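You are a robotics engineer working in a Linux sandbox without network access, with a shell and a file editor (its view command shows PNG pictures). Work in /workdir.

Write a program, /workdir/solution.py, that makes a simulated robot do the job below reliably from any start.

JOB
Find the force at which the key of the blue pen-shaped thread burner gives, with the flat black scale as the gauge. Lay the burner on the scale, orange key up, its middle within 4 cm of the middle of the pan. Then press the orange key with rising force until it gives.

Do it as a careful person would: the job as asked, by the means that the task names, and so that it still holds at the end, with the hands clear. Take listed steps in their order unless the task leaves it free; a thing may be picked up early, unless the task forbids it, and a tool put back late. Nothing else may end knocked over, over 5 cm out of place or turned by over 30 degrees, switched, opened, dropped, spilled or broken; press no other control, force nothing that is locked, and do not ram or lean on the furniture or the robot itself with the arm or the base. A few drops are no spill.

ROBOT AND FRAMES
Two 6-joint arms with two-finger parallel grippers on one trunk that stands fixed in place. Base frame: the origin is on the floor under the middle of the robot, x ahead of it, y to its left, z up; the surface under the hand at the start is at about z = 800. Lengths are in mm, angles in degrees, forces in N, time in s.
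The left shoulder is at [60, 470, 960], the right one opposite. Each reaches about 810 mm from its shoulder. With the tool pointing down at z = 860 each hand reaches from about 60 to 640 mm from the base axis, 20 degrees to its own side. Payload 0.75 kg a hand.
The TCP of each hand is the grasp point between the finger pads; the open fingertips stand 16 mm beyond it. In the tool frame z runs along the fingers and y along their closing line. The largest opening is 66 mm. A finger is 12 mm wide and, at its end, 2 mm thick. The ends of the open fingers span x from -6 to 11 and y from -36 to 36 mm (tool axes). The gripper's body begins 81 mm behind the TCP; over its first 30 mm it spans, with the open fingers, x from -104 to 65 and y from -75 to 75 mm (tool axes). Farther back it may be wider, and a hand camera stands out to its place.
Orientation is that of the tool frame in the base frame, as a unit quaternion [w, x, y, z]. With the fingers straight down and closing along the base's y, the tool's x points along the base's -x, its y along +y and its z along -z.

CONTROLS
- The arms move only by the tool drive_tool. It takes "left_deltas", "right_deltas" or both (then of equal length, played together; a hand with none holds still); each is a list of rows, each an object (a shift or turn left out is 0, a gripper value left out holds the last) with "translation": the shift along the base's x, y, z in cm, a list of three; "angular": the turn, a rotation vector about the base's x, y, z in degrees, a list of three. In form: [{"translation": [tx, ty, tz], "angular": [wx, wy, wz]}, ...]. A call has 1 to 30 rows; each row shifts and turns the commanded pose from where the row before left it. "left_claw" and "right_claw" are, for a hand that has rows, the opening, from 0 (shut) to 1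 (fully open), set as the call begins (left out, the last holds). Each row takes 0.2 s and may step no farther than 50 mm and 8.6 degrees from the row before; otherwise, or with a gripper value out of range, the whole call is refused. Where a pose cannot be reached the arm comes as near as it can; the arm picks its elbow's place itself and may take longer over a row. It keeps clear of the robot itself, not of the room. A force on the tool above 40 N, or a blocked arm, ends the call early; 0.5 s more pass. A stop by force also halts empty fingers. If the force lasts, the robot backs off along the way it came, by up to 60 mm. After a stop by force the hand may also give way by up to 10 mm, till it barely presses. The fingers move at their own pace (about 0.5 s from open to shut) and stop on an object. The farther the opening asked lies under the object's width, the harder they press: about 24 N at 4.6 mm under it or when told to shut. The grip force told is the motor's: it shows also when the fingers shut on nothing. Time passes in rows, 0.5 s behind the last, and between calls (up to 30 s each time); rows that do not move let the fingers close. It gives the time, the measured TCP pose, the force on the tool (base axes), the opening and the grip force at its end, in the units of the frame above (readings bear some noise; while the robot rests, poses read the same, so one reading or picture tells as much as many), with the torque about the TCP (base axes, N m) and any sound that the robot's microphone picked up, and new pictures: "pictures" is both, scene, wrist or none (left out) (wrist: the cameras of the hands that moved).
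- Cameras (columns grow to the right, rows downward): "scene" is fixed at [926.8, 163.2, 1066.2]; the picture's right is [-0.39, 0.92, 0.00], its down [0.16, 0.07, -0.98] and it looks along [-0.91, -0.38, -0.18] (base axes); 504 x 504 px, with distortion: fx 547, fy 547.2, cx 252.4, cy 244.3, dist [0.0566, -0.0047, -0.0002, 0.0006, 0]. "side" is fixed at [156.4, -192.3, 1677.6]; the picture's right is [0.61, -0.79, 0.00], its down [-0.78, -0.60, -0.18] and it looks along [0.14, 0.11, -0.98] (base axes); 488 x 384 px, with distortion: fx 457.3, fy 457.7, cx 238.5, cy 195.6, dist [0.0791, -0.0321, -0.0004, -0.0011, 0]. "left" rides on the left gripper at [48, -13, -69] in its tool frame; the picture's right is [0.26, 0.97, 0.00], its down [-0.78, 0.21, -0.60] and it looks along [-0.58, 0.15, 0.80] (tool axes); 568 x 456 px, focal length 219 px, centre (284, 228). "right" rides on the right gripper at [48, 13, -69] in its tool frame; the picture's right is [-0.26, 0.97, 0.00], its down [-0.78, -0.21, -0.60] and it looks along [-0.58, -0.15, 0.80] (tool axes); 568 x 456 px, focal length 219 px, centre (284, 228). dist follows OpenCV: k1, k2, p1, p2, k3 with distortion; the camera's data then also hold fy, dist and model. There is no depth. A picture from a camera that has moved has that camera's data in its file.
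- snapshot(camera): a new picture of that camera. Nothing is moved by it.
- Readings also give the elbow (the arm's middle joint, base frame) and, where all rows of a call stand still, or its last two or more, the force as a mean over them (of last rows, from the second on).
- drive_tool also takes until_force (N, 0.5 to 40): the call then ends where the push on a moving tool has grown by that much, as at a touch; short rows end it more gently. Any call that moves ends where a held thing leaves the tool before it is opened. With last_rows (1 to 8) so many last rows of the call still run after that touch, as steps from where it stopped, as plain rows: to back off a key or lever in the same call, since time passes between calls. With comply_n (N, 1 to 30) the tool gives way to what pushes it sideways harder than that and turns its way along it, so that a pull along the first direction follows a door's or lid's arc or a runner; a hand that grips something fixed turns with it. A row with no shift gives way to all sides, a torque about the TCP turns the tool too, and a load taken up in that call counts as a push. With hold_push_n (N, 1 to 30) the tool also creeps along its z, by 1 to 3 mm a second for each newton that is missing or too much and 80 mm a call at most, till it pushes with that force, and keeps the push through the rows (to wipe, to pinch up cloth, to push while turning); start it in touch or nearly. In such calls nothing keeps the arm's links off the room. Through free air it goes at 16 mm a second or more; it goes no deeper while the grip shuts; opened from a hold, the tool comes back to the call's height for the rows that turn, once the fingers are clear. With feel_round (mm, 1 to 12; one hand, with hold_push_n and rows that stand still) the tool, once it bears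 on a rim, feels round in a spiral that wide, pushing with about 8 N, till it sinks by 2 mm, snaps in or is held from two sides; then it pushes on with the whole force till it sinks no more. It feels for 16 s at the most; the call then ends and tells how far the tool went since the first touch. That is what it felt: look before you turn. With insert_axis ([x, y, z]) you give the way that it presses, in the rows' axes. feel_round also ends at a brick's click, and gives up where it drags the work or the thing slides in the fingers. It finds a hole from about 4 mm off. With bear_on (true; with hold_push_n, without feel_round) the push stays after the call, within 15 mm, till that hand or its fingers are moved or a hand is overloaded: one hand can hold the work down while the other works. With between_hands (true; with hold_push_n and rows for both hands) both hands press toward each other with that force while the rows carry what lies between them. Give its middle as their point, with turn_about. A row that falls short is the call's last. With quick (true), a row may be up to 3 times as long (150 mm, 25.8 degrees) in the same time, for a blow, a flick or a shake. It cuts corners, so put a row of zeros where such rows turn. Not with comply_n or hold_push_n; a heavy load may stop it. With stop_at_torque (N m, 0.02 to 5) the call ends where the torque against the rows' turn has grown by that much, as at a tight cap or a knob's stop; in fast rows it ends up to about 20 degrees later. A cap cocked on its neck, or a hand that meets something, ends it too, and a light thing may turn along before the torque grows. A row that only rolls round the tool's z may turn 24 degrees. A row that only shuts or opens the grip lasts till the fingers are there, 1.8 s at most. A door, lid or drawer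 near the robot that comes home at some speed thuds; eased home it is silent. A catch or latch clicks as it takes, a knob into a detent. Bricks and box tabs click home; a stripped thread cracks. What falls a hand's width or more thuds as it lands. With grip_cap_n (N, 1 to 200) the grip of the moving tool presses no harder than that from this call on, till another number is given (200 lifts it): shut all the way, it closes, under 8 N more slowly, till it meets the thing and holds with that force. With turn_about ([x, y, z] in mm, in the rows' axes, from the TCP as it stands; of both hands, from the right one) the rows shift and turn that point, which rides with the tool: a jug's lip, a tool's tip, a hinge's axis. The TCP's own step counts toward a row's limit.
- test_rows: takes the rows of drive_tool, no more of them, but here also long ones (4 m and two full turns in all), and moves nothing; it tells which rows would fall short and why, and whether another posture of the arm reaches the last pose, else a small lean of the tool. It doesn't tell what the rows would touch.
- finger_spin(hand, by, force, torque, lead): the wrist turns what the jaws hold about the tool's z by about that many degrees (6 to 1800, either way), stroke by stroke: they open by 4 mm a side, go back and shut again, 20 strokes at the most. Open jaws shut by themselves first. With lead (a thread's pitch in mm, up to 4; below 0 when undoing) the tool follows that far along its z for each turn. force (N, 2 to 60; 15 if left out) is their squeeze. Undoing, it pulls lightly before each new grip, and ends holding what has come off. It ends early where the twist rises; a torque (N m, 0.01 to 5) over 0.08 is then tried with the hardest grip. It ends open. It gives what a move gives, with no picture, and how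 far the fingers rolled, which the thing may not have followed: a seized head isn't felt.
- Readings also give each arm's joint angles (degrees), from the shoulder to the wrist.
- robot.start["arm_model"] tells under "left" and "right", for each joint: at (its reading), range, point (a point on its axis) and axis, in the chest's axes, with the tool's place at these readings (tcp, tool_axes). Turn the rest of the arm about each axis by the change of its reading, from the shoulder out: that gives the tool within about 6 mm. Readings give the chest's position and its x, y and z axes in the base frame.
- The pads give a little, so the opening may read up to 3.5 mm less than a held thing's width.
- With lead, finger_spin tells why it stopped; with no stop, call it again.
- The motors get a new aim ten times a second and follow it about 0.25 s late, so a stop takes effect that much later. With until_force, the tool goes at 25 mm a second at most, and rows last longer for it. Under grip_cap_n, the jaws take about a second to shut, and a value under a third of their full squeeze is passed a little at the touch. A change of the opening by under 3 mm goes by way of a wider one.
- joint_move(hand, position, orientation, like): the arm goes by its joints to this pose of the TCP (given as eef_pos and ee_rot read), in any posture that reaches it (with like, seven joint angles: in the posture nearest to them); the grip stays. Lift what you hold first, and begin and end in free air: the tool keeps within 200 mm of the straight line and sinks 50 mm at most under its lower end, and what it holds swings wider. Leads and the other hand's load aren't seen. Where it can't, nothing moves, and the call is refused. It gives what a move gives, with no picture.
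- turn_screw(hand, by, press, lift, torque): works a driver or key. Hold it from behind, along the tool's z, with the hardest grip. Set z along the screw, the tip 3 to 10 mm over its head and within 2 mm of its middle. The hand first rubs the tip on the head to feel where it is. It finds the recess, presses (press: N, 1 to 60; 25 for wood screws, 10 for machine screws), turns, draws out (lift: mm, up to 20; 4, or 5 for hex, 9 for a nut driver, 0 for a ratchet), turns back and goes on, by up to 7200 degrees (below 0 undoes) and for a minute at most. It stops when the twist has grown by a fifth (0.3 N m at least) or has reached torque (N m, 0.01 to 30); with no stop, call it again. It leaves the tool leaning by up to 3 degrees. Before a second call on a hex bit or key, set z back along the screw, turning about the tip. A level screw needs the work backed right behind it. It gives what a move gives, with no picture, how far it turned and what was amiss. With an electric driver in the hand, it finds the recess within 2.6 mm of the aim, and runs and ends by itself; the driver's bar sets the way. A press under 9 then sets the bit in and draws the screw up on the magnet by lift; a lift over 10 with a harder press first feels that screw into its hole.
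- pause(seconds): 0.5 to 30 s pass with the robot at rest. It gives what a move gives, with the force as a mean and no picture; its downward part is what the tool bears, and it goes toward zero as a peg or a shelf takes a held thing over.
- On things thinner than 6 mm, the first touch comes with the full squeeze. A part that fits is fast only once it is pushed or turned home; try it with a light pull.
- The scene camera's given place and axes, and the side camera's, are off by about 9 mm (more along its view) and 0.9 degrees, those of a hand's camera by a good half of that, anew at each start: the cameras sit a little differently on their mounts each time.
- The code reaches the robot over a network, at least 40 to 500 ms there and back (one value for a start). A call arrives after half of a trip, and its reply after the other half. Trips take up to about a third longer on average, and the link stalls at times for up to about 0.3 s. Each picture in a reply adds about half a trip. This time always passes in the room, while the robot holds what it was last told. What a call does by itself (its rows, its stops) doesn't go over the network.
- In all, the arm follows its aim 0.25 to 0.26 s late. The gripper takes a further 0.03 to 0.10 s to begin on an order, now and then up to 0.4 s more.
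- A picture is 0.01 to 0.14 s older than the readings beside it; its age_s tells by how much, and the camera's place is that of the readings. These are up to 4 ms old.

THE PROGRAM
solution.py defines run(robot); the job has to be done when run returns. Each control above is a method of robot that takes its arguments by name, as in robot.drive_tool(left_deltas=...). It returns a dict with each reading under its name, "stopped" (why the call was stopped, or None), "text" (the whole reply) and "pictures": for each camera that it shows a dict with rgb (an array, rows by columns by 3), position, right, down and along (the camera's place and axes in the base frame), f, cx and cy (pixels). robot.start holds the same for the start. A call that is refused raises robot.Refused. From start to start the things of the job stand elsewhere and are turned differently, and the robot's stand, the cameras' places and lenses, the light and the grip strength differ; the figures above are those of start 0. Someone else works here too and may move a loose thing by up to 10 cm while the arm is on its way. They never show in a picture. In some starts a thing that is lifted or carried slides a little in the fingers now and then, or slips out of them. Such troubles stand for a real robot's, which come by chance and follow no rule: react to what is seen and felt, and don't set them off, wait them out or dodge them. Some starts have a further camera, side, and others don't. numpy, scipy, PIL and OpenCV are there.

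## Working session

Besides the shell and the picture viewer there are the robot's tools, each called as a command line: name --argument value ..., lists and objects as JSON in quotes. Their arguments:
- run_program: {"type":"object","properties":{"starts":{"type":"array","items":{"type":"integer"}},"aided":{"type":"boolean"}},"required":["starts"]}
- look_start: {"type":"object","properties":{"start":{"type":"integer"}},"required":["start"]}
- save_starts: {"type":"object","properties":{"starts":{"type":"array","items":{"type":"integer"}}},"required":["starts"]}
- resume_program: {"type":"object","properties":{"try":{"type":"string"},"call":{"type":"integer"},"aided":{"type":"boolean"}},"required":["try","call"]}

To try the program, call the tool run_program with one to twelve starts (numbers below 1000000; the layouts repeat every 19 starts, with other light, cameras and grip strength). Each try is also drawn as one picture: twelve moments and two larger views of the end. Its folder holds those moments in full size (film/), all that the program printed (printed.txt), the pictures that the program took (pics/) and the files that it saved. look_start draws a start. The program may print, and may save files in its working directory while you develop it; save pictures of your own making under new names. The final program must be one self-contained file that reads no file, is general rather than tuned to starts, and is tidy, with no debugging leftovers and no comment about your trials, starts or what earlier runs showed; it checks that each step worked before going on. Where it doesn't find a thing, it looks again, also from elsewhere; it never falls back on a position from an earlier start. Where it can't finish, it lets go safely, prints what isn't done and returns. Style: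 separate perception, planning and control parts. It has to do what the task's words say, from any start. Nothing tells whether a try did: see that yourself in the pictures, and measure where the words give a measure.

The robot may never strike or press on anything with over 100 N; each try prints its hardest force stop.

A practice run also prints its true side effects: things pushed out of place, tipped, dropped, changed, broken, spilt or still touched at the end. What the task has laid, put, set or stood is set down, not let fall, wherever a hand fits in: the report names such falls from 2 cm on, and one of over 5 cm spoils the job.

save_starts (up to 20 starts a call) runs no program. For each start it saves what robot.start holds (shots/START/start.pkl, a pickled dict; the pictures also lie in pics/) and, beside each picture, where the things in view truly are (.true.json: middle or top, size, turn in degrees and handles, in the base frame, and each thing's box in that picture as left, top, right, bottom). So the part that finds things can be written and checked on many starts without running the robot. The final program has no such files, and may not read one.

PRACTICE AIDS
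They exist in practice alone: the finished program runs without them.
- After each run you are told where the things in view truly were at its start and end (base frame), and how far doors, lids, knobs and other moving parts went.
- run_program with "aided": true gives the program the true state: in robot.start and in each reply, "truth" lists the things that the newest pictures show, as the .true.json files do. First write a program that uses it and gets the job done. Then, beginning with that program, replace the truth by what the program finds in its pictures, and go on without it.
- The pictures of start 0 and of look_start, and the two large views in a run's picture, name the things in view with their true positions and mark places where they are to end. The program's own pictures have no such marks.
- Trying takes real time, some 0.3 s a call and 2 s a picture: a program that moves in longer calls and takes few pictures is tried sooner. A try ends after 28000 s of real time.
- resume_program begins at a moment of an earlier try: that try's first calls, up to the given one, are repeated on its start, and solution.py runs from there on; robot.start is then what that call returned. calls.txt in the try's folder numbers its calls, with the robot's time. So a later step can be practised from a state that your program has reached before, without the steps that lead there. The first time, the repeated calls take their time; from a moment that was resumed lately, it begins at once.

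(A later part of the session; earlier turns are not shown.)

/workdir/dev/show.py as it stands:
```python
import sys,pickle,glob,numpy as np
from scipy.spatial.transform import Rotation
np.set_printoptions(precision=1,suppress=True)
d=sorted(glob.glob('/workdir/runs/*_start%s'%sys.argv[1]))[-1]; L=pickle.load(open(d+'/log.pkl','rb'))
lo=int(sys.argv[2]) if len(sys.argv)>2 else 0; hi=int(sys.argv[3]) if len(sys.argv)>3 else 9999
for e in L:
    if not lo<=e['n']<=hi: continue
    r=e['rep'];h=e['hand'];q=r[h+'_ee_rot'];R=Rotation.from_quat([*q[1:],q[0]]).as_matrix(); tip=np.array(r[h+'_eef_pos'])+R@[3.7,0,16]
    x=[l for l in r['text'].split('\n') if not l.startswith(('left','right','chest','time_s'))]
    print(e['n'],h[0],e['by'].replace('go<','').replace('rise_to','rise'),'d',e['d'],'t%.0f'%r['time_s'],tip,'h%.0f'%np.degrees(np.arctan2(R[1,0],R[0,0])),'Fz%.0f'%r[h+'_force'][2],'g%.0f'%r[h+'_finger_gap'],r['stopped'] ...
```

```bash
cd /workdir && python dev/show.py 74 | tail -34 | cut -c1-140 | sed 's/S \[.*//' | awk 'NR<=22'; python dev/show.py 74 28 52 | cut -c1-140 | sed 's/S \[.*//'
```

```text
116 l look<let_free_hand d [0. 0. 0.] t216 [329.2 132.9 873.5] h151 Fz-2 g24  found B [366.6 138.5 826.1] h153 p4 r-93 
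117 l rise<travel d [-2.9 -5.3 10.5] t218 [326.2 127.9 882.8] h151 Fz-3 g24 
118 l travel<pick_up d [56.8 11.5  4.3] t220 [375.6 130.2 873.4] h153 Fz-2 g44  B [373.  136.9 829.5] h151 p-0 r-173
119 l let_free_hand d [0. 0. 0.] t222 [375.5 130.4 873.7] h153 Fz-2 g44 
120 l look<let_free_hand d [0. 0. 0.] t223 [375.6 130.5 873.8] h153 Fz-3 g44  found B [373.1 136.6 830.1] h151 p0 r96 
121 l rise<travel d [ 0.   0.  10.2] t225 [374.7 131.9 880.8] h153 Fz-8 g44 
122 l travel<pick_up d [10.6 -2.2  4.2] t226 [386.3 128.3 896.9] h151 Fz-5 g44  B [373.3 135.1 831.3] h151 p2 r-177
123 l let_free_hand d [0. 0. 0.] t229 [386.9 128.2 897.6] h151 Fz-4 g44 
124 l look<let_free_hand d [0. 0. 0.] t230 [387.  128.2 897.7] h151 Fz-3 g44  found B [373.2 135.1 831.2] h151 p2 r-178 
125 l travel<pick_up d [ -1.6   0.1 -12.7] t232 [387.4 126.7 892.8] h151 Fz5 g44  B [372.8 135.3 831.7] h151 p2 r-177 
126 l approach<pick_up<roll_burner d [0. 0. 0.] t235 [387.6 127.1 892.3] h151 Fz2 g24  B [373.4 135.6 831.6] h151 p3 r-177
127 l approach<pick_up d [-57.2   7.1 -36.9] t238 [337.3 141.3 859.3] h151 Fz4 g24  B [408.5 148.  794.9] h142 p-8 r180
128 l let_free_hand d [0. 0. 0.] t240 [336.6 141.9 858.9] h151 Fz5 g24 
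129 l rise<let_go d [ -5.6 -10.2  20.1] t241 [329.6 135.3 872.3] h151 Fz-2 g24 
130 l look<let_free_hand d [0. 0. 0.] t242 [328.8 134.8 872.9] h151 Fz-1 g24  found B [366.1 138.5 826.1] h153 p4 r-93 
131 l rise<travel d [-3.1 -5.6 11.1] t244 [326.3 130.4 881.7] h151 Fz-3 g24 
132 l travel<pick_up d [56.3  9.   5.4] t246 [375.6 130.4 873.8] h154 Fz-4 g44  B [373.1 136.7 829.7] h151 p0 r-173
133 l let_free_hand d [0. 0. 0.] t249 [376.1 130.1 874.4] h154 Fz-2 g44 
134 l look<let_free_hand d [0. 0. 0.] t250 [376.1 130.1 874.6] h154 Fz-3 g44  found B [372.9 136.8 829.6] h151 p-0 r-173 
135 l rise<travel d [0.  0.  9.4] t252 [375.3 131.4 879.6] h154 Fz-9 g44 
136 l travel<pick_up d [ 9.8 -1.5  5.4] t253 [386.  128.8 894.4] h151 Fz-5 g44  B [373.1 135.4 831.5] h151 p2 r-178 
137 l approach<pick_up<roll_burner d [0. 0. 0.] t256 [386.1 128.3 896. ] h151 Fz-4 g24  B [373.3 135.3 831.6] h151 p2 r-178
28 l travel<pick_up d [ -91.7 -185.3  -21. ] t59 [275.4 -21.1 884.1] h-90 Fz-2 g44  B [263.9 -36.8 812. ] h-90 p3 r-2 
29 l approach<pick_up d [-11.5  -1.8 -47.8] t61 [265.1 -22.7 838.6] h-90 Fz6 g44  B [266.  -34.4 811.5] h-90 p3 r-1
30 l approach<pick_up d [  0.9   2.3 -34.3] t63 [263.9 -21.7 805.6] h-90 Fz5 g44  B [267.2 -32.8 811.3] h-90 p2 r-1
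31 l approach<pick_up d [ 3.1  2.8 -1.4] t64 [266.1 -18.5 801.9] h-90 Fz5 g44  B [267.4 -32.7 811.3] h-89 p2 r-1
32 l pick_up<move_burner<_next_step d [0. 0. 0.] t68 [264.1 -19.  801.2] h-90 Fz3 g18  H [17.   0.2 -5.7] h0 p4 r-1 u-0.2
33 l carry<move_burner<_next_step d [ 0.   0.  38.2] t70 [262.3 -11.9 813.3] h-90 Fz-9 g18  H [17.   0.4 -5.4] h-0 p4 r-1 u14.2
34 l carry<move_burner<_next_step d [ 0.   0.  23.8] t71 [263.4 -13.8 837.7] h-90 Fz-10 g18  H [17.   0.3 -5.7] h0 p4 r-1 u38.5
35 l carry<move_burner d [ 35.   49.2 -10.5] t73 [296.7  35.1 833.6] h-127 Fz-4 g18  H [16.9  0.2 -5.7] h0 p4 r-1 u32.5
36 l carry<move_burner d [34.2 48.1  5.5] t76 [327.9  84.1 840.9] h-163 Fz-4 g18  H [17.  -0.  -5.3] h1 p4 r-2 u38.3
37 l carry<move_burner d [33.7 47.1 -0.3] t78 [361.8 130.9 841.8] h161 Fz-4 g18  H [17.1  0.  -5.5] h1 p5 r-2 u37.1
38 l carry<move_burner d [ 8.8 15.5  0.9] t79 [370.8 147.5 842.8] h151 Fz-3 g18  H [17.1  0.3 -5.4] h0 p5 r-0 u37.9 
39 l set_down<move_burner<_next_step d [ 0.  0. -7.] t81 [371.9 147.5 840.7] h151 Fz-1 g18  H [17.1  0.3 -5.5] h0 p5 r-1 u36.2 
40 l set_down<move_burner<_next_step d [ 0.  0. -7.] t82 [372.8 147.1 838.6] h151 Fz1 g18  H [17.1  0.3 -5.5] h1 p5 r-1 u34.5 
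41 l set_down<move_burner<_next_step d [ 0.  0. -7.] t84 [373.4 146.4 836.3] h151 Fz3 g18  H [17.1  0.3 -5.5] h0 p5 r-1 u32.7 
42 l set_down<move_burner<_next_step d [ 0.  0. -7.] t85 [373.7 146.2 833.4] h151 Fz5 g18  H [17.1  0.2 -5.5] h1 p5 r-1 u30.2 
43 l set_down<move_burner<_next_step d [ 0.  0. -7.] t86 [373.3 146.7 827.2] h151 Fz6 g18  H [17.1  0.4 -5.3] h0 p4 r-0 u24.6 
44 l set_down<move_burner<_next_step d [ 0.  0. -2.] t88 [373.1 146.8 824.5] h151 Fz5 g18  H [17.1  0.2 -5.3] h1 p4 r-1 u22.0 
45 l set_down<move_burner<_next_step d [ 0.  0. -2.] t89 [373.8 146.4 823.9] h151 Fz7 g18  H [17.1  0.3 -5.3] h0 p4 r-1 u21.5 
46 l set_down<move_burner<_next_step d [ 0.  0. -2.] t90 [373.9 146.1 823.3] h151 Fz7 g18  H [17.1  0.2 -5.4] h1 p4 r-1 u21.4 
47 l set_down<move_burner<_next_step d [ 0.  0. -2.] t92 [374.3 145.5 822.4] h151 Fz7 g18  H [17.2  0.4 -5.5] h1 p3 r0 u21.4 
48 l set_down<move_burner<_next_step d [ 0.  0. -2.] t93 [374.4 145.2 819.9] h151 Fz8 g18  H [17.4  0.3 -6.1] h1 p1 r1 u21.1 
49 l set_down<move_burner<_next_step d [ 0.  0. -2.] t95 [374.8 145.  819.5] h151 Fz12 g18  H [17.4  0.3 -6.1] h1 p1 r2 u20.5 
50 l let_move_burner<_next_step d [0. 0. 0.] t97 [378.2 149.2 819.2] h151 Fz13 g43 
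51 l rise<let_go d [ 0.   0.  59.8] t98 [369.8 151.1 853.3] h151 Fz-8 g44 
52 l rise<let_go d [ 8.4 -2.  25.7] t99 [376.1 146.  876.8] h151 Fz-8 g44 
```

```bash
cd /workdir; ls; ls src dev runs; wc -l src/*; cat dev/build.sh; cat dev/build_exp.sh; cat dev/exp_roll.py
```

```text
dev
mont.py
pics
runs
shots
solution.py
src
src_v1
start0
summ.py
dev:
a1.py
a10.py
a11.py
a2.py
a3.py
a4.py
a5.py
a6.py
a7.py
a8.py
a9.py
base.py
build.sh
build_exp.sh
common.py
dims.py
e1.py
e2.py
e3.py
e4.py
exp_roll.py
fing.pkl
fing.py
glyphs.pkl
glyphs.py
glyphs2.py
grid.py
pic.py
ramp.py
show.py
t1.py
t10.py
t2.py
t3.py
t4.py
t5.py
t6.py
t7.py
t8.py
t9.py
trace.py
xlib.py
xper.py

runs:
002_start0
003_start2
004_start2
005_start3
006_start11
007_start19
007_start21
007_start26
008_start39
008_start41
008_start42
008_start43
008_start44
008_start46
008_start47
008_start48
008_start49
008_start50
008_start52
008_start54
009_start21
009_start47
009_start49
010_start21
010_start49
011_start21
011_start49
012_start57
012_start58
012_start59
012_start60
012_start61
012_start62
012_start63
012_start64
012_start65
012_start66
012_start67
012_start68
013_start69
013_start70
013_start71
013_start73
013_start74
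014_start69
014_start70
014_start73
014_start74

src:
10_head.py
20_camera.py
30_fit.py
40_burner.py
50_scale.py
55_table.py
60_plan.py
70_arm.py
80_job.py
  109 src/10_head.py
  175 src/20_camera.py
  104 src/30_fit.py
  115 src/40_burner.py
   98 src/50_scale.py
   35 src/55_table.py
  213 src/60_plan.py
  112 src/70_arm.py
  396 src/80_job.py
 1357 total
#!/bin/sh
cd /workdir; cat src/[1-9]*.py > solution.py; [ "$1" = final ] || cat dev/trace.py >> solution.py; python -c "import ast;ast.parse(open('solution.py').read())" && wc -l solution.py
#!/bin/sh
cd /workdir; dev/build.sh; echo "$2" >> solution.py; cat dev/$1 >> solution.py

# ---- experiment: roll the burner off its key-up flat, then let the program recover
def _next_step(self, _orig=Job.next_step):
    st = self.__dict__.setdefault('exp', dict(left=EXP_ROLLS))
    st['n'] = st.get('n', 0) + 1
    if st['n'] > EXP_MAX: raise GiveUp('exp limit')
    self.search()
    if st['left'] and (key_is_up(self.burner) or st['left'] < EXP_ROLLS):
        global rolling_tilts, key_is_up_
        old, oldk = rolling_tilts, key_is_up
        globals()['rolling_tilts'] = lambda b: EXP_WAY * np.array(ROLL_TILTS)
        globals()['key_is_up'] = lambda b: False
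        try:
            hand = rolling_hand(self.burner, self.scale)
            if hand:
                r0 = self.burner.roll
                self.roll_burner(hand); st['left'] -= 1
                globals()['key_is_up'] = oldk
                self.search(); print('EXP roll', round(r0), '->', round(self.burner.roll))
            else:
                self.move_burner()
        finally:
            globals()['rolling_tilts'] = old; globals()['key_is_up'] = oldk
        return False
    print('step: roll %.0f off %.0f' % (self.burner.roll, off_middle(self.burner, self.scale)))
    if laid_well(self.burner, self.scale) and EXP_STOP: return True
    return _orig(self)
Job.next_step = _next_step
```

```bash
cd /workdir; cat src/80_job*
```

```text
# ======================================================================================
# Control: the job
# ======================================================================================

TILTED_GAP = 24.0                       # opened wider, the tilted hand's lower finger would meet the pan
LEAST_DEPTH = 2.0                       # of the fingertips past the barrel's axis, for a safe hold
CLEARANCE = 20.0                        # of the carried burner over the scale: enough to pass, yet low if it slips
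STORED_LIFT = 10.0                      # what friction holds back of a lift comes free in the next level move
RESTING_PUSH, HARD_PUSH = 9.5, 18.0     # N: more than the joints' friction explains; surely blocked
TOUCH_GRAMS, MOST_GRAMS, CLOSE_GRAMS = 5, 900, 20
NEWTONS_PER_GRAM = 0.00981


@dataclass
class Stage:
    """A stop on the way down: the opening, the fingertips' depth past the burner's axis, and the misses allowed."""
    gap: float
    depth: float
    aside: float
    short: float


@dataclass
class Grip:
    """A way to take the burner: where along it, by which stages, and how far the hand sinks as it shuts."""
    x: float
    stages: tuple
    sink: float


BY_BARREL = Grip(GRIP_X, (Stage(OPEN_GAP, -25.0, 5.0, 10.0), Stage(OPEN_GAP, 6.5, 4.0, 2.0)), 0.0)
BY_CONE = Grip(CONE_X, (Stage(TILTED_GAP, -28.0, 5.0, 10.0), Stage(TILTED_GAP, 1.0, 3.0, 3.0),
                        Stage(18.0, 5.0, 3.0, 1.0)), 3.0)


@dataclass
class Press:
    """One press of the key: the scale's readings, less the burner's weight, just before and just after the click."""
    weight: int
    before: int
    after: int

    @property
    def spread(self):
        return self.after - self.before


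class Job:
    """Keeps what is known of burner and scale, and takes the next step that is still missing."""

    def __init__(self, robot):
        self.arms = {hand: Arm(robot, hand) for hand in HANDS}
        self.arm = None
        self.burner = self.scale = self.last_seen = None
        self.hold, self.table_z = None, TABLE_Z
        self.presses, self.tries_here = [], 0

    # ---- Keeping track of things

    def use(self, hand):
        """Takes this arm for the next steps, with the other one out of its way."""
        self.arms[other(hand)].park()
        self.arm = self.arms[hand]
        self.arm.calibrate()

    def search(self):
        """Finds burner and scale, from where the cameras are or else from one lookout after another."""
        views = [arm.view for arm in self.arms.values() if arm.view is not None]
        places = lookouts(self.last_seen)
        while True:
            for view in views:
                self.burner = self.burner or find_burner(view)
                self.scale = self.scale or find_scale(view)
            if self.burner and self.scale:
                return
            if not places:
                raise GiveUp("the burner cannot be seen" if self.burner is None else "the scale cannot be seen")
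            self.use(nearest_hand(places[0]))
            self.arm.travel(places.pop(0), 180.0, gap=FULL_GAP)
            views = [self.arm.view]

    def see_burner(self, leeway, afresh=False):
        """Takes the lying burner's pose from the newest picture; it must be about where it was."""
        view, before = self.arm.view, self.burner
        tracked = track_burner(view, before)
        if tracked and lies_as(tracked, before, leeway) and not afresh:
            self.burner = tracked
        else:
            self.burner = find_burner(view) or tracked
        self.last_seen = (self.burner or before).origin
        if self.burner is None or not lies_as(self.burner, before, leeway):
            raise Disturbed("the burner does not lie as it did")

    def see_scale(self):
        """Takes the scale's pose from the newest picture; tells whether the display is legible in it."""
        scale = find_scale(self.arm.view) or track_scale(self.arm.view, self.scale)
        self.scale = scale or self.scale
        return scale is not None

    def see_held(self):
        """Checks that the burner is still in the hand, and notes how it sits there now."""
        arm = self.arm
        if not arm.grips_barrel:
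            raise Disturbed("the burner is not between the fingers")
        self.burner = track_held_burner(arm.view, arm.tool @ self.hold) or arm.tool @ self.hold
        self.hold, self.last_seen = arm.tool.inverse() @ self.burner, self.burner.origin

    @property
    def grip_depth(self):
        return TIP_MIDDLE[2] - grip_point(self.hold)[2]

    def read_scale(self):
        return read_display(self.arm.view, self.scale) if self.see_scale() else None

    # ---- Laying the burner on the scale

    def move_burner(self):
        """Brings the burner a leg nearer to its place: onto the pan, or else into the other hand's reach."""
        hand = carrying_hand(self.burner, self.scale)
        self.use(hand)
        key_up = key_is_up(self.burner)
        if not key_up:
            self.look_over_scale()
        place = plan_final_place(hand, self.scale) if key_up else plan_rolling_place(hand, self.burner, self.scale)
        if place is None and hand == nearest_hand(self.scale.point(PAN_MIDDLE)):
            raise GiveUp("the middle of the pan is out of reach")
        passing_place = None if place else self.find_passing_place()
        self.pick_up(BY_BARREL)
        came_from, self.tries_here = self.burner, 0
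        self.carry(lambda: passing_place or self.scale @ place)
        if place and key_up:
            if not self.see_scale():
                self.take_back(came_from)
            place = plan_final_place(hand, self.scale) or place
            self.carry(lambda: self.scale @ place)
        self.set_down()
        self.let_go()
        self.see_burner(leeway=30.0)
        self.see_scale()

    def roll_burner(self, hand):
        """Grips the burner with the hand tilted to one side, and lays it on its next flat from the other side."""
        self.use(hand)
        first, last = rolling_tilts(self.burner)
        self.pick_up(BY_CONE, first)
        arm, place = self.arm, self.arm.tip + 12.0 * UP
        arm.drive(16.0 * UP)
        for tilt in np.linspace(first, last, 4)[1:]:
            arm.go(place + 8.0 * (arm.push > RESTING_PUSH) * UP, arm.heading, tilt)
            self.see_held()
        self.set_down()
        self.let_go()
        arm.travel([*grip_point(self.burner)[:2], TRAVEL_Z], arm.heading, gap=OPEN_GAP)
        self.burner = None

    def find_passing_place(self):
        arm = self.arm
        for x in (285.0, 325.0, 255.0):
            arm.travel([x, 70.0 * SIDE[arm.hand], 990.0], 180.0, gap=FULL_GAP)
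            self.burner = find_burner(arm.view) or self.burner
            self.see_scale()
            place = plan_passing_place(arm.hand, self.burner, self.scale, FreeRoom(arm.view, self.burner, self.scale))
            if place:
                return place
        raise GiveUp("there is no free place at which to pass the burner from hand to hand")

    def look_over_scale(self):
        middle = self.scale.point(PAN_MIDDLE)
        self.arm.travel([*middle[:2], TRAVEL_Z + 20.0], gauge_heading(self.arm.hand, middle, self.scale), gap=OPEN_GAP)
        self.see_scale()

    def pick_up(self, grip, tilt=0.0):
        """Comes down round the burner by sight, stage by stage, and shuts the fingers on it."""
        arm = self.arm
        arm.travel([*grip_point(self.burner)[:2], TRAVEL_Z], self.burner.heading, gap=OPEN_GAP)
        self.see_burner(leeway=45.0, afresh=True)
        self.see_scale()
        shift = sidestep(self.burner, self.scale, grip.x, grip.stages[-1].gap)
        for stage in grip.stages:
            self.approach(np.array([grip.x, 0.0, 0.0]), shift, tilt, stage)
        lay_on_scale = underside(self.burner) > TABLE_Z + SCALE_HEIGHT / 2
        self.table_z = underside(self.burner) - SCALE_HEIGHT * lay_on_scale
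        self.hold = arm.tool.inverse() @ self.burner
        arm.drive(grip.sink * arm.aim[:, 2], gap=0.0, rest=6)
        self.see_held()

    def approach(self, spot, shift, tilt, stage):
        """Corrects the open hand from look to look until it stands at this spot of the burner as the stage asks."""
        arm = self.arm
        if arm.gap > stage.gap + 4.0:
            arm.drive(gap=stage.gap, rest=3)
            self.see_burner(leeway=15.0)
        for _ in range(7):
            axes = tool_axes(self.burner.heading, tilt)
            goal = self.burner.point(spot) + shift + stage.depth * axes[:, 2]
            miss = (goal - arm.tip) @ axes
            landed = arm.push > RESTING_PUSH and stage.depth - miss[2] > LEAST_DEPTH
            if np.linalg.norm(miss[:2]) < stage.aside and (miss[2] < stage.short or landed):
                return
            if arm.push > HARD_PUSH:
                raise Disturbed("a finger has come down on something")
            arm.go(goal, self.burner.heading, tilt, pace=12.0)
            self.see_burner(leeway=20.0)
        raise Disturbed("the fingers did not get round the burner")

    def carry(self, goal):
        """Takes the burner over goal() in short stages, low, and looks at it and for the scale after each."""
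        arm, stored_lift, first_depth = self.arm, 0.0, self.grip_depth
        for _ in range(30):
            climb = self.table_z + SCALE_HEIGHT + CLEARANCE - underside(self.burner)
            way = (grip_point(goal()) - grip_point(self.burner)) * LEVEL
            way = within_reach(arm.hand, arm.tip + way, tool_axes(goal().heading)) - arm.tip
            twist = arm.twist_to(arm.tip + way, goal().heading)
            if np.linalg.norm(way) < 7.0 and abs(twist) < 3.0:
                return
            if climb > 8.0:
                arm.drive(climb * UP, pace=15.0)
                stored_lift = STORED_LIFT
            else:
                share = 1.0 / max(1.0, np.linalg.norm(way) / 60.0, abs(twist) / 48.0)
                arm.go(arm.tip + share * way + (climb - stored_lift) * UP, arm.heading + share * twist, pace=15.0)
                stored_lift = 0.0
            self.see_held()
            self.scale = find_scale(arm.view) or self.scale
            if self.grip_depth < min(LEAST_DEPTH, first_depth - 2.5) and over_level_ground(self.burner, self.scale):
                raise Disturbed("the burner has slid to the fingertips")
        raise Disturbed("the hand did not get to the place for the burner")

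    def take_back(self, came_from):
        """Returns the burner to where it lay, so that the scale can be searched for anew."""
        self.carry(lambda: came_from)
        self.set_down()
        self.let_go()
        self.scale = None
        raise Disturbed("the scale is not where it was")

    def set_down(self):
        """Lowers the burner until the scale shows a load, or until what is under the burner stops it."""
        arm, on_scale = self.arm, bool(over_scale(self.burner.point(BARREL_LINE), self.scale).any())
        if abs(self.burner.pitch) > 7.0:
            arm.drive(lean=np.clip(self.burner.pitch, -20.0, 20.0) * lying(UP, arm.heading).axes[:, 1])
            self.see_held()
        for _ in range(40):
            grams = self.read_scale() if on_scale else None
            height = underside(self.burner) - self.table_z - SCALE_HEIGHT * on_scale
            if (grams and height < 20.0) or arm.push > (HARD_PUSH if grams == 0 else RESTING_PUSH) or height < -25.0:
                return
            arm.drive(-np.clip(height - 5.0, 2.0, 7.0) * UP, pace=8.0)
            self.see_held()

    def let_go(self):
        self.hold = None
        self.arm.drive(gap=TILTED_GAP if abs(self.arm.tilt) > 10.0 else OPEN_GAP, rest=4, look=False)
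        self.arm.rise_to(TRAVEL_Z - 10.0)
        self.arm.look()

    # ---- Measuring

    def measure(self):
        """Presses the key once, with the display in view, and draws back."""
        self.use(nearest_hand(self.burner.point(KEY_TOP)))
        key = self.come_over_key()
        self.arm.drive(gap=0.0, rest=4)
        weight = self.read_scale()
        if weight is None or weight < TOUCH_GRAMS:
            raise Disturbed("the scale does not show the burner's weight")
        self.presses.append(self.press_until_click(key, weight))
        self.press_home(self.presses[-1])
        self.arm.rise_to(TRAVEL_Z - 10.0)
        self.arm.drive(gap=OPEN_GAP, rest=4)
        self.see_burner(leeway=15.0)
        self.see_scale()

    def come_over_key(self):
        """Brings the open fingers down to just over the key, by sight; returns the key's place.

        The arm corrects its place truly only while it goes down, so the way is split into stages.
        """
        arm, key = self.arm, self.burner.point(KEY_TOP)
        heading = gauge_heading(arm.hand, key, self.scale)
        arm.travel([*key[:2], TRAVEL_Z], heading, gap=OPEN_GAP)
        self.see_burner(leeway=45.0)
        for height in (26.0, 14.0, 9.0, 6.0):
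            self.see_scale()
            key = self.burner.point(KEY_TOP)
            if arm.tip[2] > key[2] + height:
                arm.go(key + height * UP, gauge_heading(arm.hand, key, self.scale), pace=8.0)
                self.see_burner(leeway=15.0)
        key = self.burner.point(KEY_TOP)
        if not laid_well(self.burner, self.scale):
            raise Disturbed("the burner does not lie well on the pan")
        if flat_distance(key, arm.tip) > 3.5 or arm.tip[2] < key[2] + 2.0:
            raise Disturbed("the fingertips did not come to rest over the key")
        return key

    def press_until_click(self, key, weight):
        """Raises the load on the key by a few grams from look to look until it clicks."""
        arm, load, gain, blind = self.arm, 0, 0, 0
        for _ in range(150):
            height, aside = arm.tip[2] - key[2], (key - arm.tip) * LEVEL
            if load > MOST_GRAMS or height < -8.0 or blind > 3:
                break
            if load >= TOUCH_GRAMS:
                arm.drive((0.0 if gain > 6 else -0.2) * UP, rest=0)
            elif height > 3.0 and np.linalg.norm(aside) > 1.2:
                arm.drive(0.5 * aside, rest=0)
            else:
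                arm.drive(-np.clip((height - 2.5) / 3.0, 0.25, 1.2) * UP, rest=0)
            grams = self.read_scale()
            if arm.heard_click:
                return Press(weight, load, MOST_GRAMS if grams is None else max(grams - weight, load))
            blind = blind + 1 if grams is None else 0
            if grams is not None:
                load, gain = grams - weight, grams - weight - load
        raise Disturbed("the key did not give under a load that could be read")

    def press_home(self, press):
        """Follows the key on to the end of its short travel, where the load rises steeply."""
        grams = press.weight + press.after
        for _ in range(20):
            if grams is None or grams - press.weight > 1.3 * press.before:
                return
            self.arm.drive(-0.25 * UP, rest=0)
            grams = self.read_scale()

    @property
    def measured(self):
        return len(self.presses) >= 3 or any(press.spread <= CLOSE_GRAMS for press in self.presses)

    # ---- The whole

    def free_hand(self):
        """Sets the burner down if it is in the hand, lets go and rises clear, also if a move is cut short."""
        arm = self.arm
        if self.hold is not None and arm.grips_barrel:
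            with suppress(Disturbed):
                self.set_down()
        for _ in range(3):
            with suppress(Disturbed):
                if arm.gap < 8.0:
                    arm.rise_to(TRAVEL_Z - 10.0)
                self.let_go()
                return

    def next_step(self):
        """Takes the step that is missing; tells whether none was."""
        self.search()
        if laid_well(self.burner, self.scale) and self.measured:
            return True
        if laid_well(self.burner, self.scale) and self.tries_here < 3:
            self.tries_here += 1
            self.measure()
        elif not key_is_up(self.burner) and (hand := rolling_hand(self.burner, self.scale)):
            self.roll_burner(hand)
        else:
            self.move_burner()
        return False

    def do(self):
        for _ in range(30):
            try:
                if self.next_step():
                    return
            except Disturbed as trouble:
                print(f"Looking again, as {trouble}.")
                if self.arm is not None:
                    self.free_hand()
                self.burner = None
        raise GiveUp("too many steps went wrong")

    def report(self):
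        if not (self.burner and self.scale and laid_well(self.burner, self.scale)):
            print("Not done: the burner was not seen to lie key up in the middle of the pan.")
        if not self.presses:
            print("Not done: the key was not pressed until it gave, so its force is not known.")
            return
        press = min(self.presses, key=lambda each: each.spread)
        low, high = press.before * NEWTONS_PER_GRAM, press.after * NEWTONS_PER_GRAM
        print(f"The key gives at about {(low + high) / 2:.2f} N: between {press.before} g and {press.after} g "
              f"on the scale, on top of the burner's own {press.weight} g.")


def run(robot):
    job = Job(robot)
    try:
        job.do()
    except (GiveUp, robot.Refused) as reason:
        print(f"Giving up, as {reason}.")
        if job.hold is not None:
            job.free_hand()
    for arm in job.arms.values():
        with suppress(Disturbed):
            arm.park()
    job.report()
```

```bash
cd /workdir; cat src/10_head.py src/20_camera.py src/30_fit.py src/40_burner.py
```

```text
"""Finds the force at which the thread burner's key gives, with the scale as the gauge.

The burner is laid on the middle of the pan. Its key is then pressed with shut fingertips in
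small steps, while the same hand's camera reads the display, until the key clicks.

Lengths are in mm, angles in degrees, and places are in the base frame unless said otherwise.
"""
import itertools
from contextlib import suppress
from dataclasses import dataclass
from functools import cached_property

import cv2
import numpy as np
from scipy.ndimage import distance_transform_edt, gaussian_filter, map_coordinates
from scipy.optimize import least_squares
from scipy.spatial.transform import Rotation

HANDS = ("left", "right")
UP, LEVEL = np.array([0.0, 0.0, 1.0]), np.array([1.0, 1.0, 0.0])
TABLE_Z = 800.0

# Fingers, in the tool frame.
TIP_MIDDLE = np.array([3.7, 0.0, 16.0])
FULL_GAP = 66.0

# The burner: origin at its middle, x toward its nose, z through its key.
BURNER_HALF = 9.05
BURNER_REAR, BURNER_FRONT, BURNER_END = -69.5, 28.7, 69.5
KEY_TOP = np.array([14.7, 0.0, 12.7])
GRIP_X, CONE_X = -14.0, 37.0

# The scale: origin at the middle of its display, x toward the pan, y to the reader's left.
SCALE_HEIGHT = 18.0
DISPLAY_HALF = np.array([12.1, 30.1])
PAN_MIDDLE = np.array([104.0, 0.0, 0.0])
SCALE_SPAN = np.array([[-24.0, -85.0], [196.0, 85.0]])
PAN_SPAN = np.array([[14.0, -85.0], [196.0, 85.0]])


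class Disturbed(Exception):
    """A step did not go as planned; it can be tried again after a new look."""


class GiveUp(Exception):
    """The job cannot be finished; the text says why."""


# ======================================================================================
# Geometry
# ======================================================================================

def turn(vector):
    """Rotation matrix of a rotation vector in degrees."""
    return Rotation.from_rotvec(vector, degrees=True).as_matrix()


def turn_vector(matrix):
    return Rotation.from_matrix(matrix).as_rotvec(degrees=True)


def wrap(angle):
    return (angle + 180.0) % 360.0 - 180.0


def bearing(vector):
    return float(np.degrees(np.arctan2(vector[1], vector[0])))


def flat_distance(a, b):
    return float(np.hypot(a[0] - b[0], a[1] - b[1]))


@dataclass
class Pose:
    """A frame: its axes as the columns of a matrix, and its origin."""
    axes: np.ndarray
    origin: np.ndarray

    def point(self, local):
        return np.asarray(local, float) @ self.axes.T + self.origin

    def local(self, point):
        return (np.asarray(point, float) - self.origin) @ self.axes

    def __matmul__(self, other):
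        return Pose(self.axes @ other.axes, self.point(other.origin))

    def inverse(self):
        return Pose(self.axes.T, -self.origin @ self.axes)

    @property
    def heading(self):
        return bearing(self.axes[:, 0])

    @property
    def pitch(self):
        """Slope of the own x axis."""
        return float(np.degrees(np.arcsin(self.axes[2, 0])))

    @property
    def roll(self):
        """Turn about the own x axis, away from z up."""
        return float(np.degrees(np.arctan2(self.axes[2, 1], self.axes[2, 2])))


def lying(origin, heading, roll=0.0):
    return Pose(turn(UP * heading) @ turn([roll, 0, 0]), np.array(origin, float))


# ======================================================================================
# Perception: the hand cameras
# ======================================================================================

def nominal_mount(hand):
    """A hand camera's nominal pose in the tool frame (axes: right, down, along)."""
    side = 1.0 if hand == "left" else -1.0
    rows = [[0.256 * side, 0.967, 0.0], [-0.776, 0.206 * side, -0.596], [-0.577, 0.153 * side, 0.803]]
    return Pose(Rotation.from_matrix(np.transpose(rows)).as_matrix(), np.array([47.7, -12.5 * side, -70.0]))


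def to_pixels(picture, in_camera):
    centre = np.array([picture["cx"], picture["cy"]]) - 0.5
    return in_camera[..., :2] / np.maximum(in_camera[..., 2:], 1.0) * picture["f"] + centre


def sample(image, pixels):
    return map_coordinates(image, [pixels[..., 1], pixels[..., 0]], order=1, mode="nearest")


def find_edges(image, pixels, normals, reach):
    """Along each normal, the place where the image falls most steeply, and by how much per pixel."""
    steps = np.arange(-reach, reach + 0.01, 0.25)
    line = pixels[:, None] + steps[None, :, None] * normals[:, None]
    fall = sample(image, line - 0.75 * normals[:, None]) - sample(image, line + 0.75 * normals[:, None])
    best = np.argmax(fall * (1.0 - 0.3 * (steps / reach) ** 2), axis=1)
    return pixels + steps[best, None] * normals, fall[np.arange(len(best)), best] / 1.5


def finger_ridges(gap, side, back):
    """A finger's ridges near-outer, near-inner, far-inner and far-outer, `back` behind its tip."""
    outer, inner = gap / 2 + 0.3 + 0.44 * back, gap / 2 - 0.15 + 0.095 * back
    near, far = 8.7 + 0.2 * back, -1.3 - 0.35 * back
    return np.array([[near, side * outer, 16.0 - back], [near, side * inner, 16.0 - back],
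                     [far, side * inner, 15.0 - back], [far, side * outer, 15.0 - back]])


def finger_outline(gap):
    """Points on the outline of the open fingertips, and the direction of the outline at each."""
    points, directions = [], []
    for side in (-1, 1):
        tip, root = finger_ridges(gap, side, 0.0), finger_ridges(gap, side, 22.0)
        for start, end, shares in ((root[0], tip[0], np.linspace(0.0, 0.92, 14)),
                                   (tip[0], tip[2], np.linspace(0.25, 0.75, 6)),
                                   (tip[2], root[2], np.linspace(0.08, 1.0, 14))):
            points.append(start + shares[:, None] * (end - start))
            directions.append(np.tile(side * (end - start) / np.linalg.norm(end - start), (len(shares), 1)))
    return np.vstack(points), np.vstack(directions)


def finger_normals(picture, mount, gap):
    """The pixels of the fingertips' outline as a camera on this mount sees it, and the outward normals."""
    points, directions = finger_outline(gap)
    pixels = to_pixels(picture, mount.local(points))
    along = to_pixels(picture, mount.local(points + directions)) - pixels
    normals = np.column_stack([-along[:, 1], along[:, 0]])
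    return pixels, normals / np.linalg.norm(normals, axis=1, keepdims=True)


def likely_mount_shifts(picture, light, nominal, gap):
    """A few distinct shifts of the camera at which the fingertips' outline has dark within and light without."""
    across = np.arange(-13.0, 13.1, 1.25)
    shifts = np.array(list(itertools.product(across, across, np.arange(-24.0, 24.1, 3.0))))
    pixels = to_pixels(picture, nominal.local(finger_outline(gap)[0])[None] - shifts[:, None])
    normals = finger_normals(picture, nominal, gap)[1]
    contrast = np.log(sample(light, pixels + 3.0 * normals) / sample(light, pixels - 3.0 * normals))
    score = np.clip(contrast, -0.3, 0.4).mean(axis=1)
    for _ in range(3):
        best = shifts[np.argmax(score)]
        score[np.linalg.norm(shifts - best, axis=1) < 5.0] = -1.0
        yield best


def refine_mount(picture, light, nominal, gap, shift):
    """Fits the camera's mount to the fingertips' edges; returns the share met of the worse finger, and the mount."""
    points, error = finger_outline(gap)[0], np.r_[shift, 0.0, 0.0, 0.0]
    spread = np.array([4.0, 4.0, 8.0, 0.4, 0.4, 0.4])

    def mount_of(trial):
        return nominal @ Pose(turn(trial[3:]), trial[:3])

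    for reach in (5.0, 3.0, 2.0):
        pixels, normals = finger_normals(picture, mount_of(error), gap)
        edges, fall = find_edges(-light, pixels, normals, reach)
        weight = np.clip(fall / 5.0, 0.0, 1.0)

        def misses(trial):
            return ((to_pixels(picture, mount_of(trial).local(points)) - edges) * normals).sum(axis=1)

        error = least_squares(lambda trial: np.r_[weight * misses(trial) / 0.3, trial / spread],
                              error, loss="soft_l1").x
    return float(((np.abs(misses(error)) < 1.0) & (fall > 1.5)).reshape(2, -1).mean(axis=1).min()), mount_of(error)


def calibrate_mount(hand, picture, gap):
    """Where the camera truly sits on the hand, from its view of the open fingertips: how sure, and the mount."""
    nominal, light = nominal_mount(hand), gaussian_filter(picture["rgb"].mean(axis=2), 0.8) + 8.0
    return max((refine_mount(picture, light, nominal, gap, shift)
                for shift in likely_mount_shifts(picture, light, nominal, gap)), key=lambda fit: fit[0])


def grey_of(picture):
    """The camera's colour cast: the colour that most of the lit picture has, at unit brightness."""
    pixels = picture["rgb"][::3, ::3].reshape(-1, 3).astype(float)
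    level = pixels.mean(axis=1)
    lit = pixels[(level > np.percentile(level, 40)) & (level < 235)]
    return np.median(lit / lit.mean(axis=1, keepdims=True), axis=0)


class View:
    """One picture of a hand camera, with its pose and with the colours that tell things apart."""

    def __init__(self, picture, tool, mount, gap, grey):
        self.picture, self.tool, self.gap = picture, tool, gap
        self.camera = tool @ mount
        balanced = np.minimum(picture["rgb"] / grey, 255.0 / grey.max())    # glare stays white
        self.rgb = cv2.GaussianBlur(balanced.astype(np.float32), (0, 0), 0.7)

    def project(self, points):
        return to_pixels(self.picture, self.camera.local(points))

    def on_level(self, pixels, z):
        """Where the rays through these pixels meet the level z."""
        centre = np.array([self.picture["cx"], self.picture["cy"]]) - 0.5
        flat = (np.asarray(pixels, float) - centre) / self.picture["f"]
        rays = np.concatenate([flat, np.ones_like(flat[..., :1])], axis=-1) @ self.camera.axes.T
        return self.camera.origin + rays * (z - self.camera.origin[2]) / np.minimum(rays[..., 2:], -1e-3)

    def shows(self, pixels):
        """Which pixels lie in the picture and are not hidden by a finger."""
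        rows, columns = self.fingers.shape
        inside = np.all((pixels > 2) & (pixels < [columns - 3, rows - 3]), axis=-1)
        return inside & (sample(self.fingers, pixels) < 0.5)

    @cached_property
    def fingers(self):
        mask = np.zeros(self.rgb.shape[:2], np.uint8)
        for side in (-1, 1):
            corners = np.vstack([finger_ridges(self.gap, side, back) for back in (0.0, 62.0)])
            outline = cv2.convexHull(np.round(self.project(self.tool.point(corners))).astype(np.int32))
            cv2.fillConvexPoly(mask, outline, 1)
        return cv2.dilate(mask, np.ones((7, 7), np.uint8)).astype(np.float32)

    @cached_property
    def light(self):
        return self.rgb.mean(axis=2)

    @cached_property
    def blue(self):
        red, _, blue = np.moveaxis(self.rgb, 2, 0)
        return np.maximum(1.7 * (blue - red) / (blue + red + 150.0), -0.04)

    @cached_property
    def orange(self):
        red, _, blue = np.moveaxis(self.rgb, 2, 0)
        return 1.4 * (red - blue) / (red + blue + 150.0)

    @cached_property
    def white(self):
        return self.rgb.min(axis=2) / 255.0

    @cached_property
    def green(self):
        red, green, blue = np.moveaxis(self.rgb, 2, 0)
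        return (green - (red + blue) / 2) / 200.0

    @cached_property
    def screen(self):
        return self.green + 0.15 * self.light / 255.0

    @cached_property
    def sharp(self):
        return self.picture["rgb"].mean(axis=2)


# ======================================================================================
# Perception: fitting a model's outline to a picture
# ======================================================================================

@dataclass
class Part:
    """A convex part of a model, the colour that marks it and the least step at its edge."""
    corners: np.ndarray
    colour: str
    step: float


def rounded_box(low, high, radius):
    """Points on a box with rounded edges."""
    directions = np.array([d for d in itertools.product((0, 1, 2), repeat=3) if max(d) == 2], float)
    directions /= np.linalg.norm(directions, axis=1, keepdims=True)
    middle, half = np.add(low, high) / 2, np.subtract(high, low) / 2 - radius
    return np.vstack([middle + np.multiply(signs, half + radius * directions)
                      for signs in itertools.product((-1, 1), repeat=3)])


def rod(*rings):
    """Points on a body of revolution about x; each ring is (x, radius)."""
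    angles = np.linspace(0.0, 2 * np.pi, 20, endpoint=False)
    return np.vstack([np.column_stack([np.full(20, x), r * np.cos(angles), r * np.sin(angles)]) for x, r in rings])


def silhouette(view, pose, part):
    """The corners that make up a part's outline, and their pixels, anticlockwise."""
    pixels = view.project(pose.point(part.corners)).astype(np.float32)
    order = cv2.convexHull(pixels, returnPoints=False)[:, 0]
    return part.corners[order], pixels[order].astype(float)


def inside(outline, pixels, margin):
    """Which pixels lie within a convex outline that is widened by the margin."""
    sides = np.roll(outline, -1, axis=0) - outline
    normals = np.column_stack([sides[:, 1], -sides[:, 0]])
    normals /= np.maximum(np.linalg.norm(normals, axis=1, keepdims=True), 1e-9)
    return (((pixels[:, None] - outline[None]) * normals).sum(axis=2) < margin).all(axis=1)


def outline_points(view, pose, part):
    """Evenly spread model points on a part's outline, their pixels and the outward normals."""
    corners, pixels = silhouette(view, pose, part)
    sides = np.roll(pixels, -1, axis=0) - pixels
    lengths = np.maximum(np.linalg.norm(sides, axis=1), 1e-6)
    ends = np.cumsum(lengths)
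    places = np.linspace(0.0, ends[-1], int(np.clip(ends[-1] / 2.5, 16, 160)), endpoint=False)
    side = np.searchsorted(ends, places, side="right")
    share = 1.0 - (ends[side] - places) / lengths[side]
    points = corners[side] + share[:, None] * (np.roll(corners, -1, axis=0) - corners)[side]
    normals = np.column_stack([sides[side, 1], -sides[side, 0]]) / lengths[side, None]
    return points, view.project(pose.point(points)), normals


def fit_outline(view, guess, edges_of, reaches, shift_spread, tilt_spread):
    """The pose near the guess at which a model's outline meets the edges in the picture.

    edges_of(view, pose) lists (part, points, pixels, normals) of the outline that should show.
    Returns the pose and the share of that outline that was met.
    """
    spread = np.array([shift_spread] * 3 + [tilt_spread, tilt_spread, 15.0])
    change, met = np.zeros(6), 0.0

    def pose_of(trial):
        return Pose(turn(trial[3:]) @ guess.axes, guess.origin + trial[:3])

    for reach in reaches:
        found = []
        for part, points, pixels, normals in edges_of(view, pose_of(change)):
            if len(points):
                edges, fall = find_edges(getattr(view, part.colour), pixels, normals, reach)
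                found.append((points, edges, normals, np.clip(fall / part.step - 0.5, 0.0, 1.0)))
        if sum(len(entry[0]) for entry in found) < 12:
            return guess, 0.0
        points, edges, normals, weight = (np.concatenate(column) for column in zip(*found))

        def misses(trial):
            return ((view.project(pose_of(trial).point(points)) - edges) * normals).sum(axis=1)

        change = least_squares(lambda trial: np.r_[weight * misses(trial) / max(0.8, reach / 3), trial / spread],
                               change, loss="soft_l1", max_nfev=12).x
        met = float(np.mean((np.abs(misses(change)) < 1.3) & (weight > 0.3)))
    return pose_of(change), met


def blobs(mask, least):
    """The pixels of each patch of a mask, largest patch first."""
    count, labels, stats, _ = cv2.connectedComponentsWithStats(mask.astype(np.uint8))
    for label in sorted(range(1, count), key=lambda k: -stats[k, cv2.CC_STAT_AREA]):
        if stats[label, cv2.CC_STAT_AREA] >= least:
            yield np.argwhere(labels == label)[:, ::-1].astype(float)


def footprint(view, pixels, z):
    """Middle, heading, length and width of the box round a patch that lies at the level z."""
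    points = view.on_level(pixels, z)[:, :2].astype(np.float32)
    middle, (length, width), angle = cv2.minAreaRect(points)
    if width > length:
        length, width, angle = width, length, angle + 90.0
    return np.array([*middle, z]), angle, length, width


# ======================================================================================
# Perception: the burner
# ======================================================================================

BARREL = Part(rounded_box([BURNER_REAR, -BURNER_HALF, -BURNER_HALF], [BURNER_FRONT, BURNER_HALF, BURNER_HALF], 5.4),
              "blue", 0.02)
KEY = Part(rounded_box([6.85, -4.9, 8.0], [22.55, 4.9, KEY_TOP[2]], 1.0), "orange", 0.05)
CONE = Part(rod((27.8, 8.6), (47.5, 5.1)), "white", 0.025)
FERRULE = Part(rod((47.5, 4.1), (54.5, 4.1)), "orange", 0.03)
BLUE_LEAST, ORANGE_LEAST = 0.09, 0.16
CONE_LIT, CONE_SHADED = 1.3, 0.4    # the cone's least brightness, as a share of the barrel's
SIGHT = 450.0


def key_faces_camera(view, pose):
    return pose.local(view.camera.origin)[2] > KEY_TOP[2]


def burner_edges(view, pose):
    barrel, key, cone, ferrule = (silhouette(view, pose, part)[1] for part in (BARREL, KEY, CONE, FERRULE))
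    key_shows = key_faces_camera(view, pose)
    edges = []
    for part, covers in ((BARREL, [cone, key] if key_shows else [cone]), (KEY, [] if key_shows else [barrel]),
                         (CONE, [barrel, ferrule]), (FERRULE, [cone])):
        points, pixels, normals = outline_points(view, pose, part)
        clear = view.shows(pixels)
        for cover in covers:
            clear &= ~inside(cover, pixels, 1.5)
        edges.append((part, points[clear], pixels[clear], normals[clear]))
    return edges


def colour_share(view, points, image, least):
    """The share of the points in view that have a colour, or None if too few are in view."""
    pixels = view.project(points)
    pixels = pixels[view.shows(pixels)]
    return float(np.mean(sample(image, pixels) > least)) if len(pixels) >= 3 else None


def colours_agree(view, pose, cone_brightness):
    """Whether barrel, cone and key have their colours where the pose puts them."""
    def line(low, high, y, z):
        return np.column_stack([np.linspace(low, high, 8), np.full(8, y), np.full(8, z)])

    flanks = np.vstack([line(-50.0, -5.0, y, z) for y, z in ((4, 4), (-4, 4), (4, -4), (-4, -4))])
    blue = colour_share(view, pose.point(flanks), view.blue, BLUE_LEAST * 0.7)
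    barrel_white = np.median(sample(view.white, view.project(pose.point(flanks))))
    white = colour_share(view, pose.point(line(38.0, 44.0, 0, 0)), view.white - cone_brightness * barrel_white, 0.0)
    key_line = pose.point(line(9.0, 20.5, 0, KEY_TOP[2] - 0.5))
    orange = colour_share(view, key_line, view.orange, ORANGE_LEAST) if key_faces_camera(view, pose) else None
    marks = [share for share in (white, orange) if share is not None]
    return bool(marks) and min(marks) > 0.5 and (blue is None or blue > 0.5)


def track_burner(view, expected):
    """The burner's pose if it is within a few millimetres of where it is expected, else None."""
    pose, met = fit_outline(view, expected, burner_edges, (7.0, 4.0, 2.5), 6.0, 3.0)
    return pose if met > 0.6 and colours_agree(view, pose, CONE_SHADED) else None


def track_held_burner(view, expected):
    """The burner's pose between the fingers, also where it has slid or swung in them; or None."""
    slides = sorted(itertools.product((0.0, 12.0, -12.0), (0.0, -6.0), (0.0, 15.0, -15.0, 30.0, -30.0)),
                    key=np.linalg.norm)
    grip = Pose(np.eye(3), np.array([GRIP_X, 0.0, 0.0]))
    for along, down, swing in slides:
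        guess = expected @ grip @ Pose(turn([0.0, swing, 0.0]), np.array([along, 0.0, down])) @ grip.inverse()
        pose, met = fit_outline(view, guess, burner_edges, (12.0, 7.0, 4.0, 2.5), 6.0, 4.0)
        if met > 0.7 and colours_agree(view, pose, CONE_SHADED):
            return pose
    return None


def burner_guesses(view, patch, rest_z):
    """Poses that a blue patch may stand for: either way round, and rolled every way."""
    blue = sample(view.blue, patch)
    patch = patch[blue > 0.5 * np.median(blue)]
    middle, heading, length, width = footprint(view, patch, rest_z + BURNER_HALF)
    if not (25.0 < length < 140.0 and 10.0 < width < 45.0) or flat_distance(middle, view.camera.origin) > SIGHT:
        return
    outline = cv2.convexHull(patch.astype(np.float32))[:, 0].astype(float)
    keys = [spot.mean(axis=0) for spot in blobs(view.orange > ORANGE_LEAST, 6)]
    keys = [spot for spot in keys if inside(outline, spot[None], 5.0)[0]]
    for roll, way in itertools.product((0.0, 90.0, -90.0, 180.0), (heading, heading + 180.0)):
        pose = lying(middle, way, roll)
        if not keys:
            yield lying(pose.point([length / 2 - BURNER_FRONT - 3.0, 0, 0]), way, roll)
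        elif roll != 180.0:
            key = pose.point(KEY_TOP - [0, 0, 1])
            shift = pose.local(view.on_level(keys[0], key[2]))[0] - KEY_TOP[0]
            if length / 2 - KEY_TOP[0] - shift < 25.0:
                yield lying(pose.point([shift, 0, 0]), way, roll)


def find_burner(view):
    """The burner's pose, wherever in the picture it lies and however it is rolled; or None."""
    mask = cv2.morphologyEx((view.blue > BLUE_LEAST).astype(np.uint8), cv2.MORPH_CLOSE, np.ones((5, 5), np.uint8))
    best, best_met = None, 0.65
    for patch, rest_z in itertools.product(itertools.islice(blobs(mask, 120), 5), (TABLE_Z, TABLE_Z + SCALE_HEIGHT)):
        for guess in burner_guesses(view, patch, rest_z):
            pose, met = fit_outline(view, guess, burner_edges, (10.0, 7.0, 4.0, 2.5), 14.0, 4.0)
            if met > best_met and colours_agree(view, pose, CONE_LIT):
                best, best_met = pose, met
                if met > 0.85 and key_is_up(pose) and key_seen(view, pose):
                    return pose
    return best


def key_is_up(pose):
    return pose.axes[2, 2] > 0.94


def key_seen(view, pose):
    return bool(view.shows(view.project(pose.point(KEY_TOP)[None]))[0]) and key_faces_camera(view, pose)
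```

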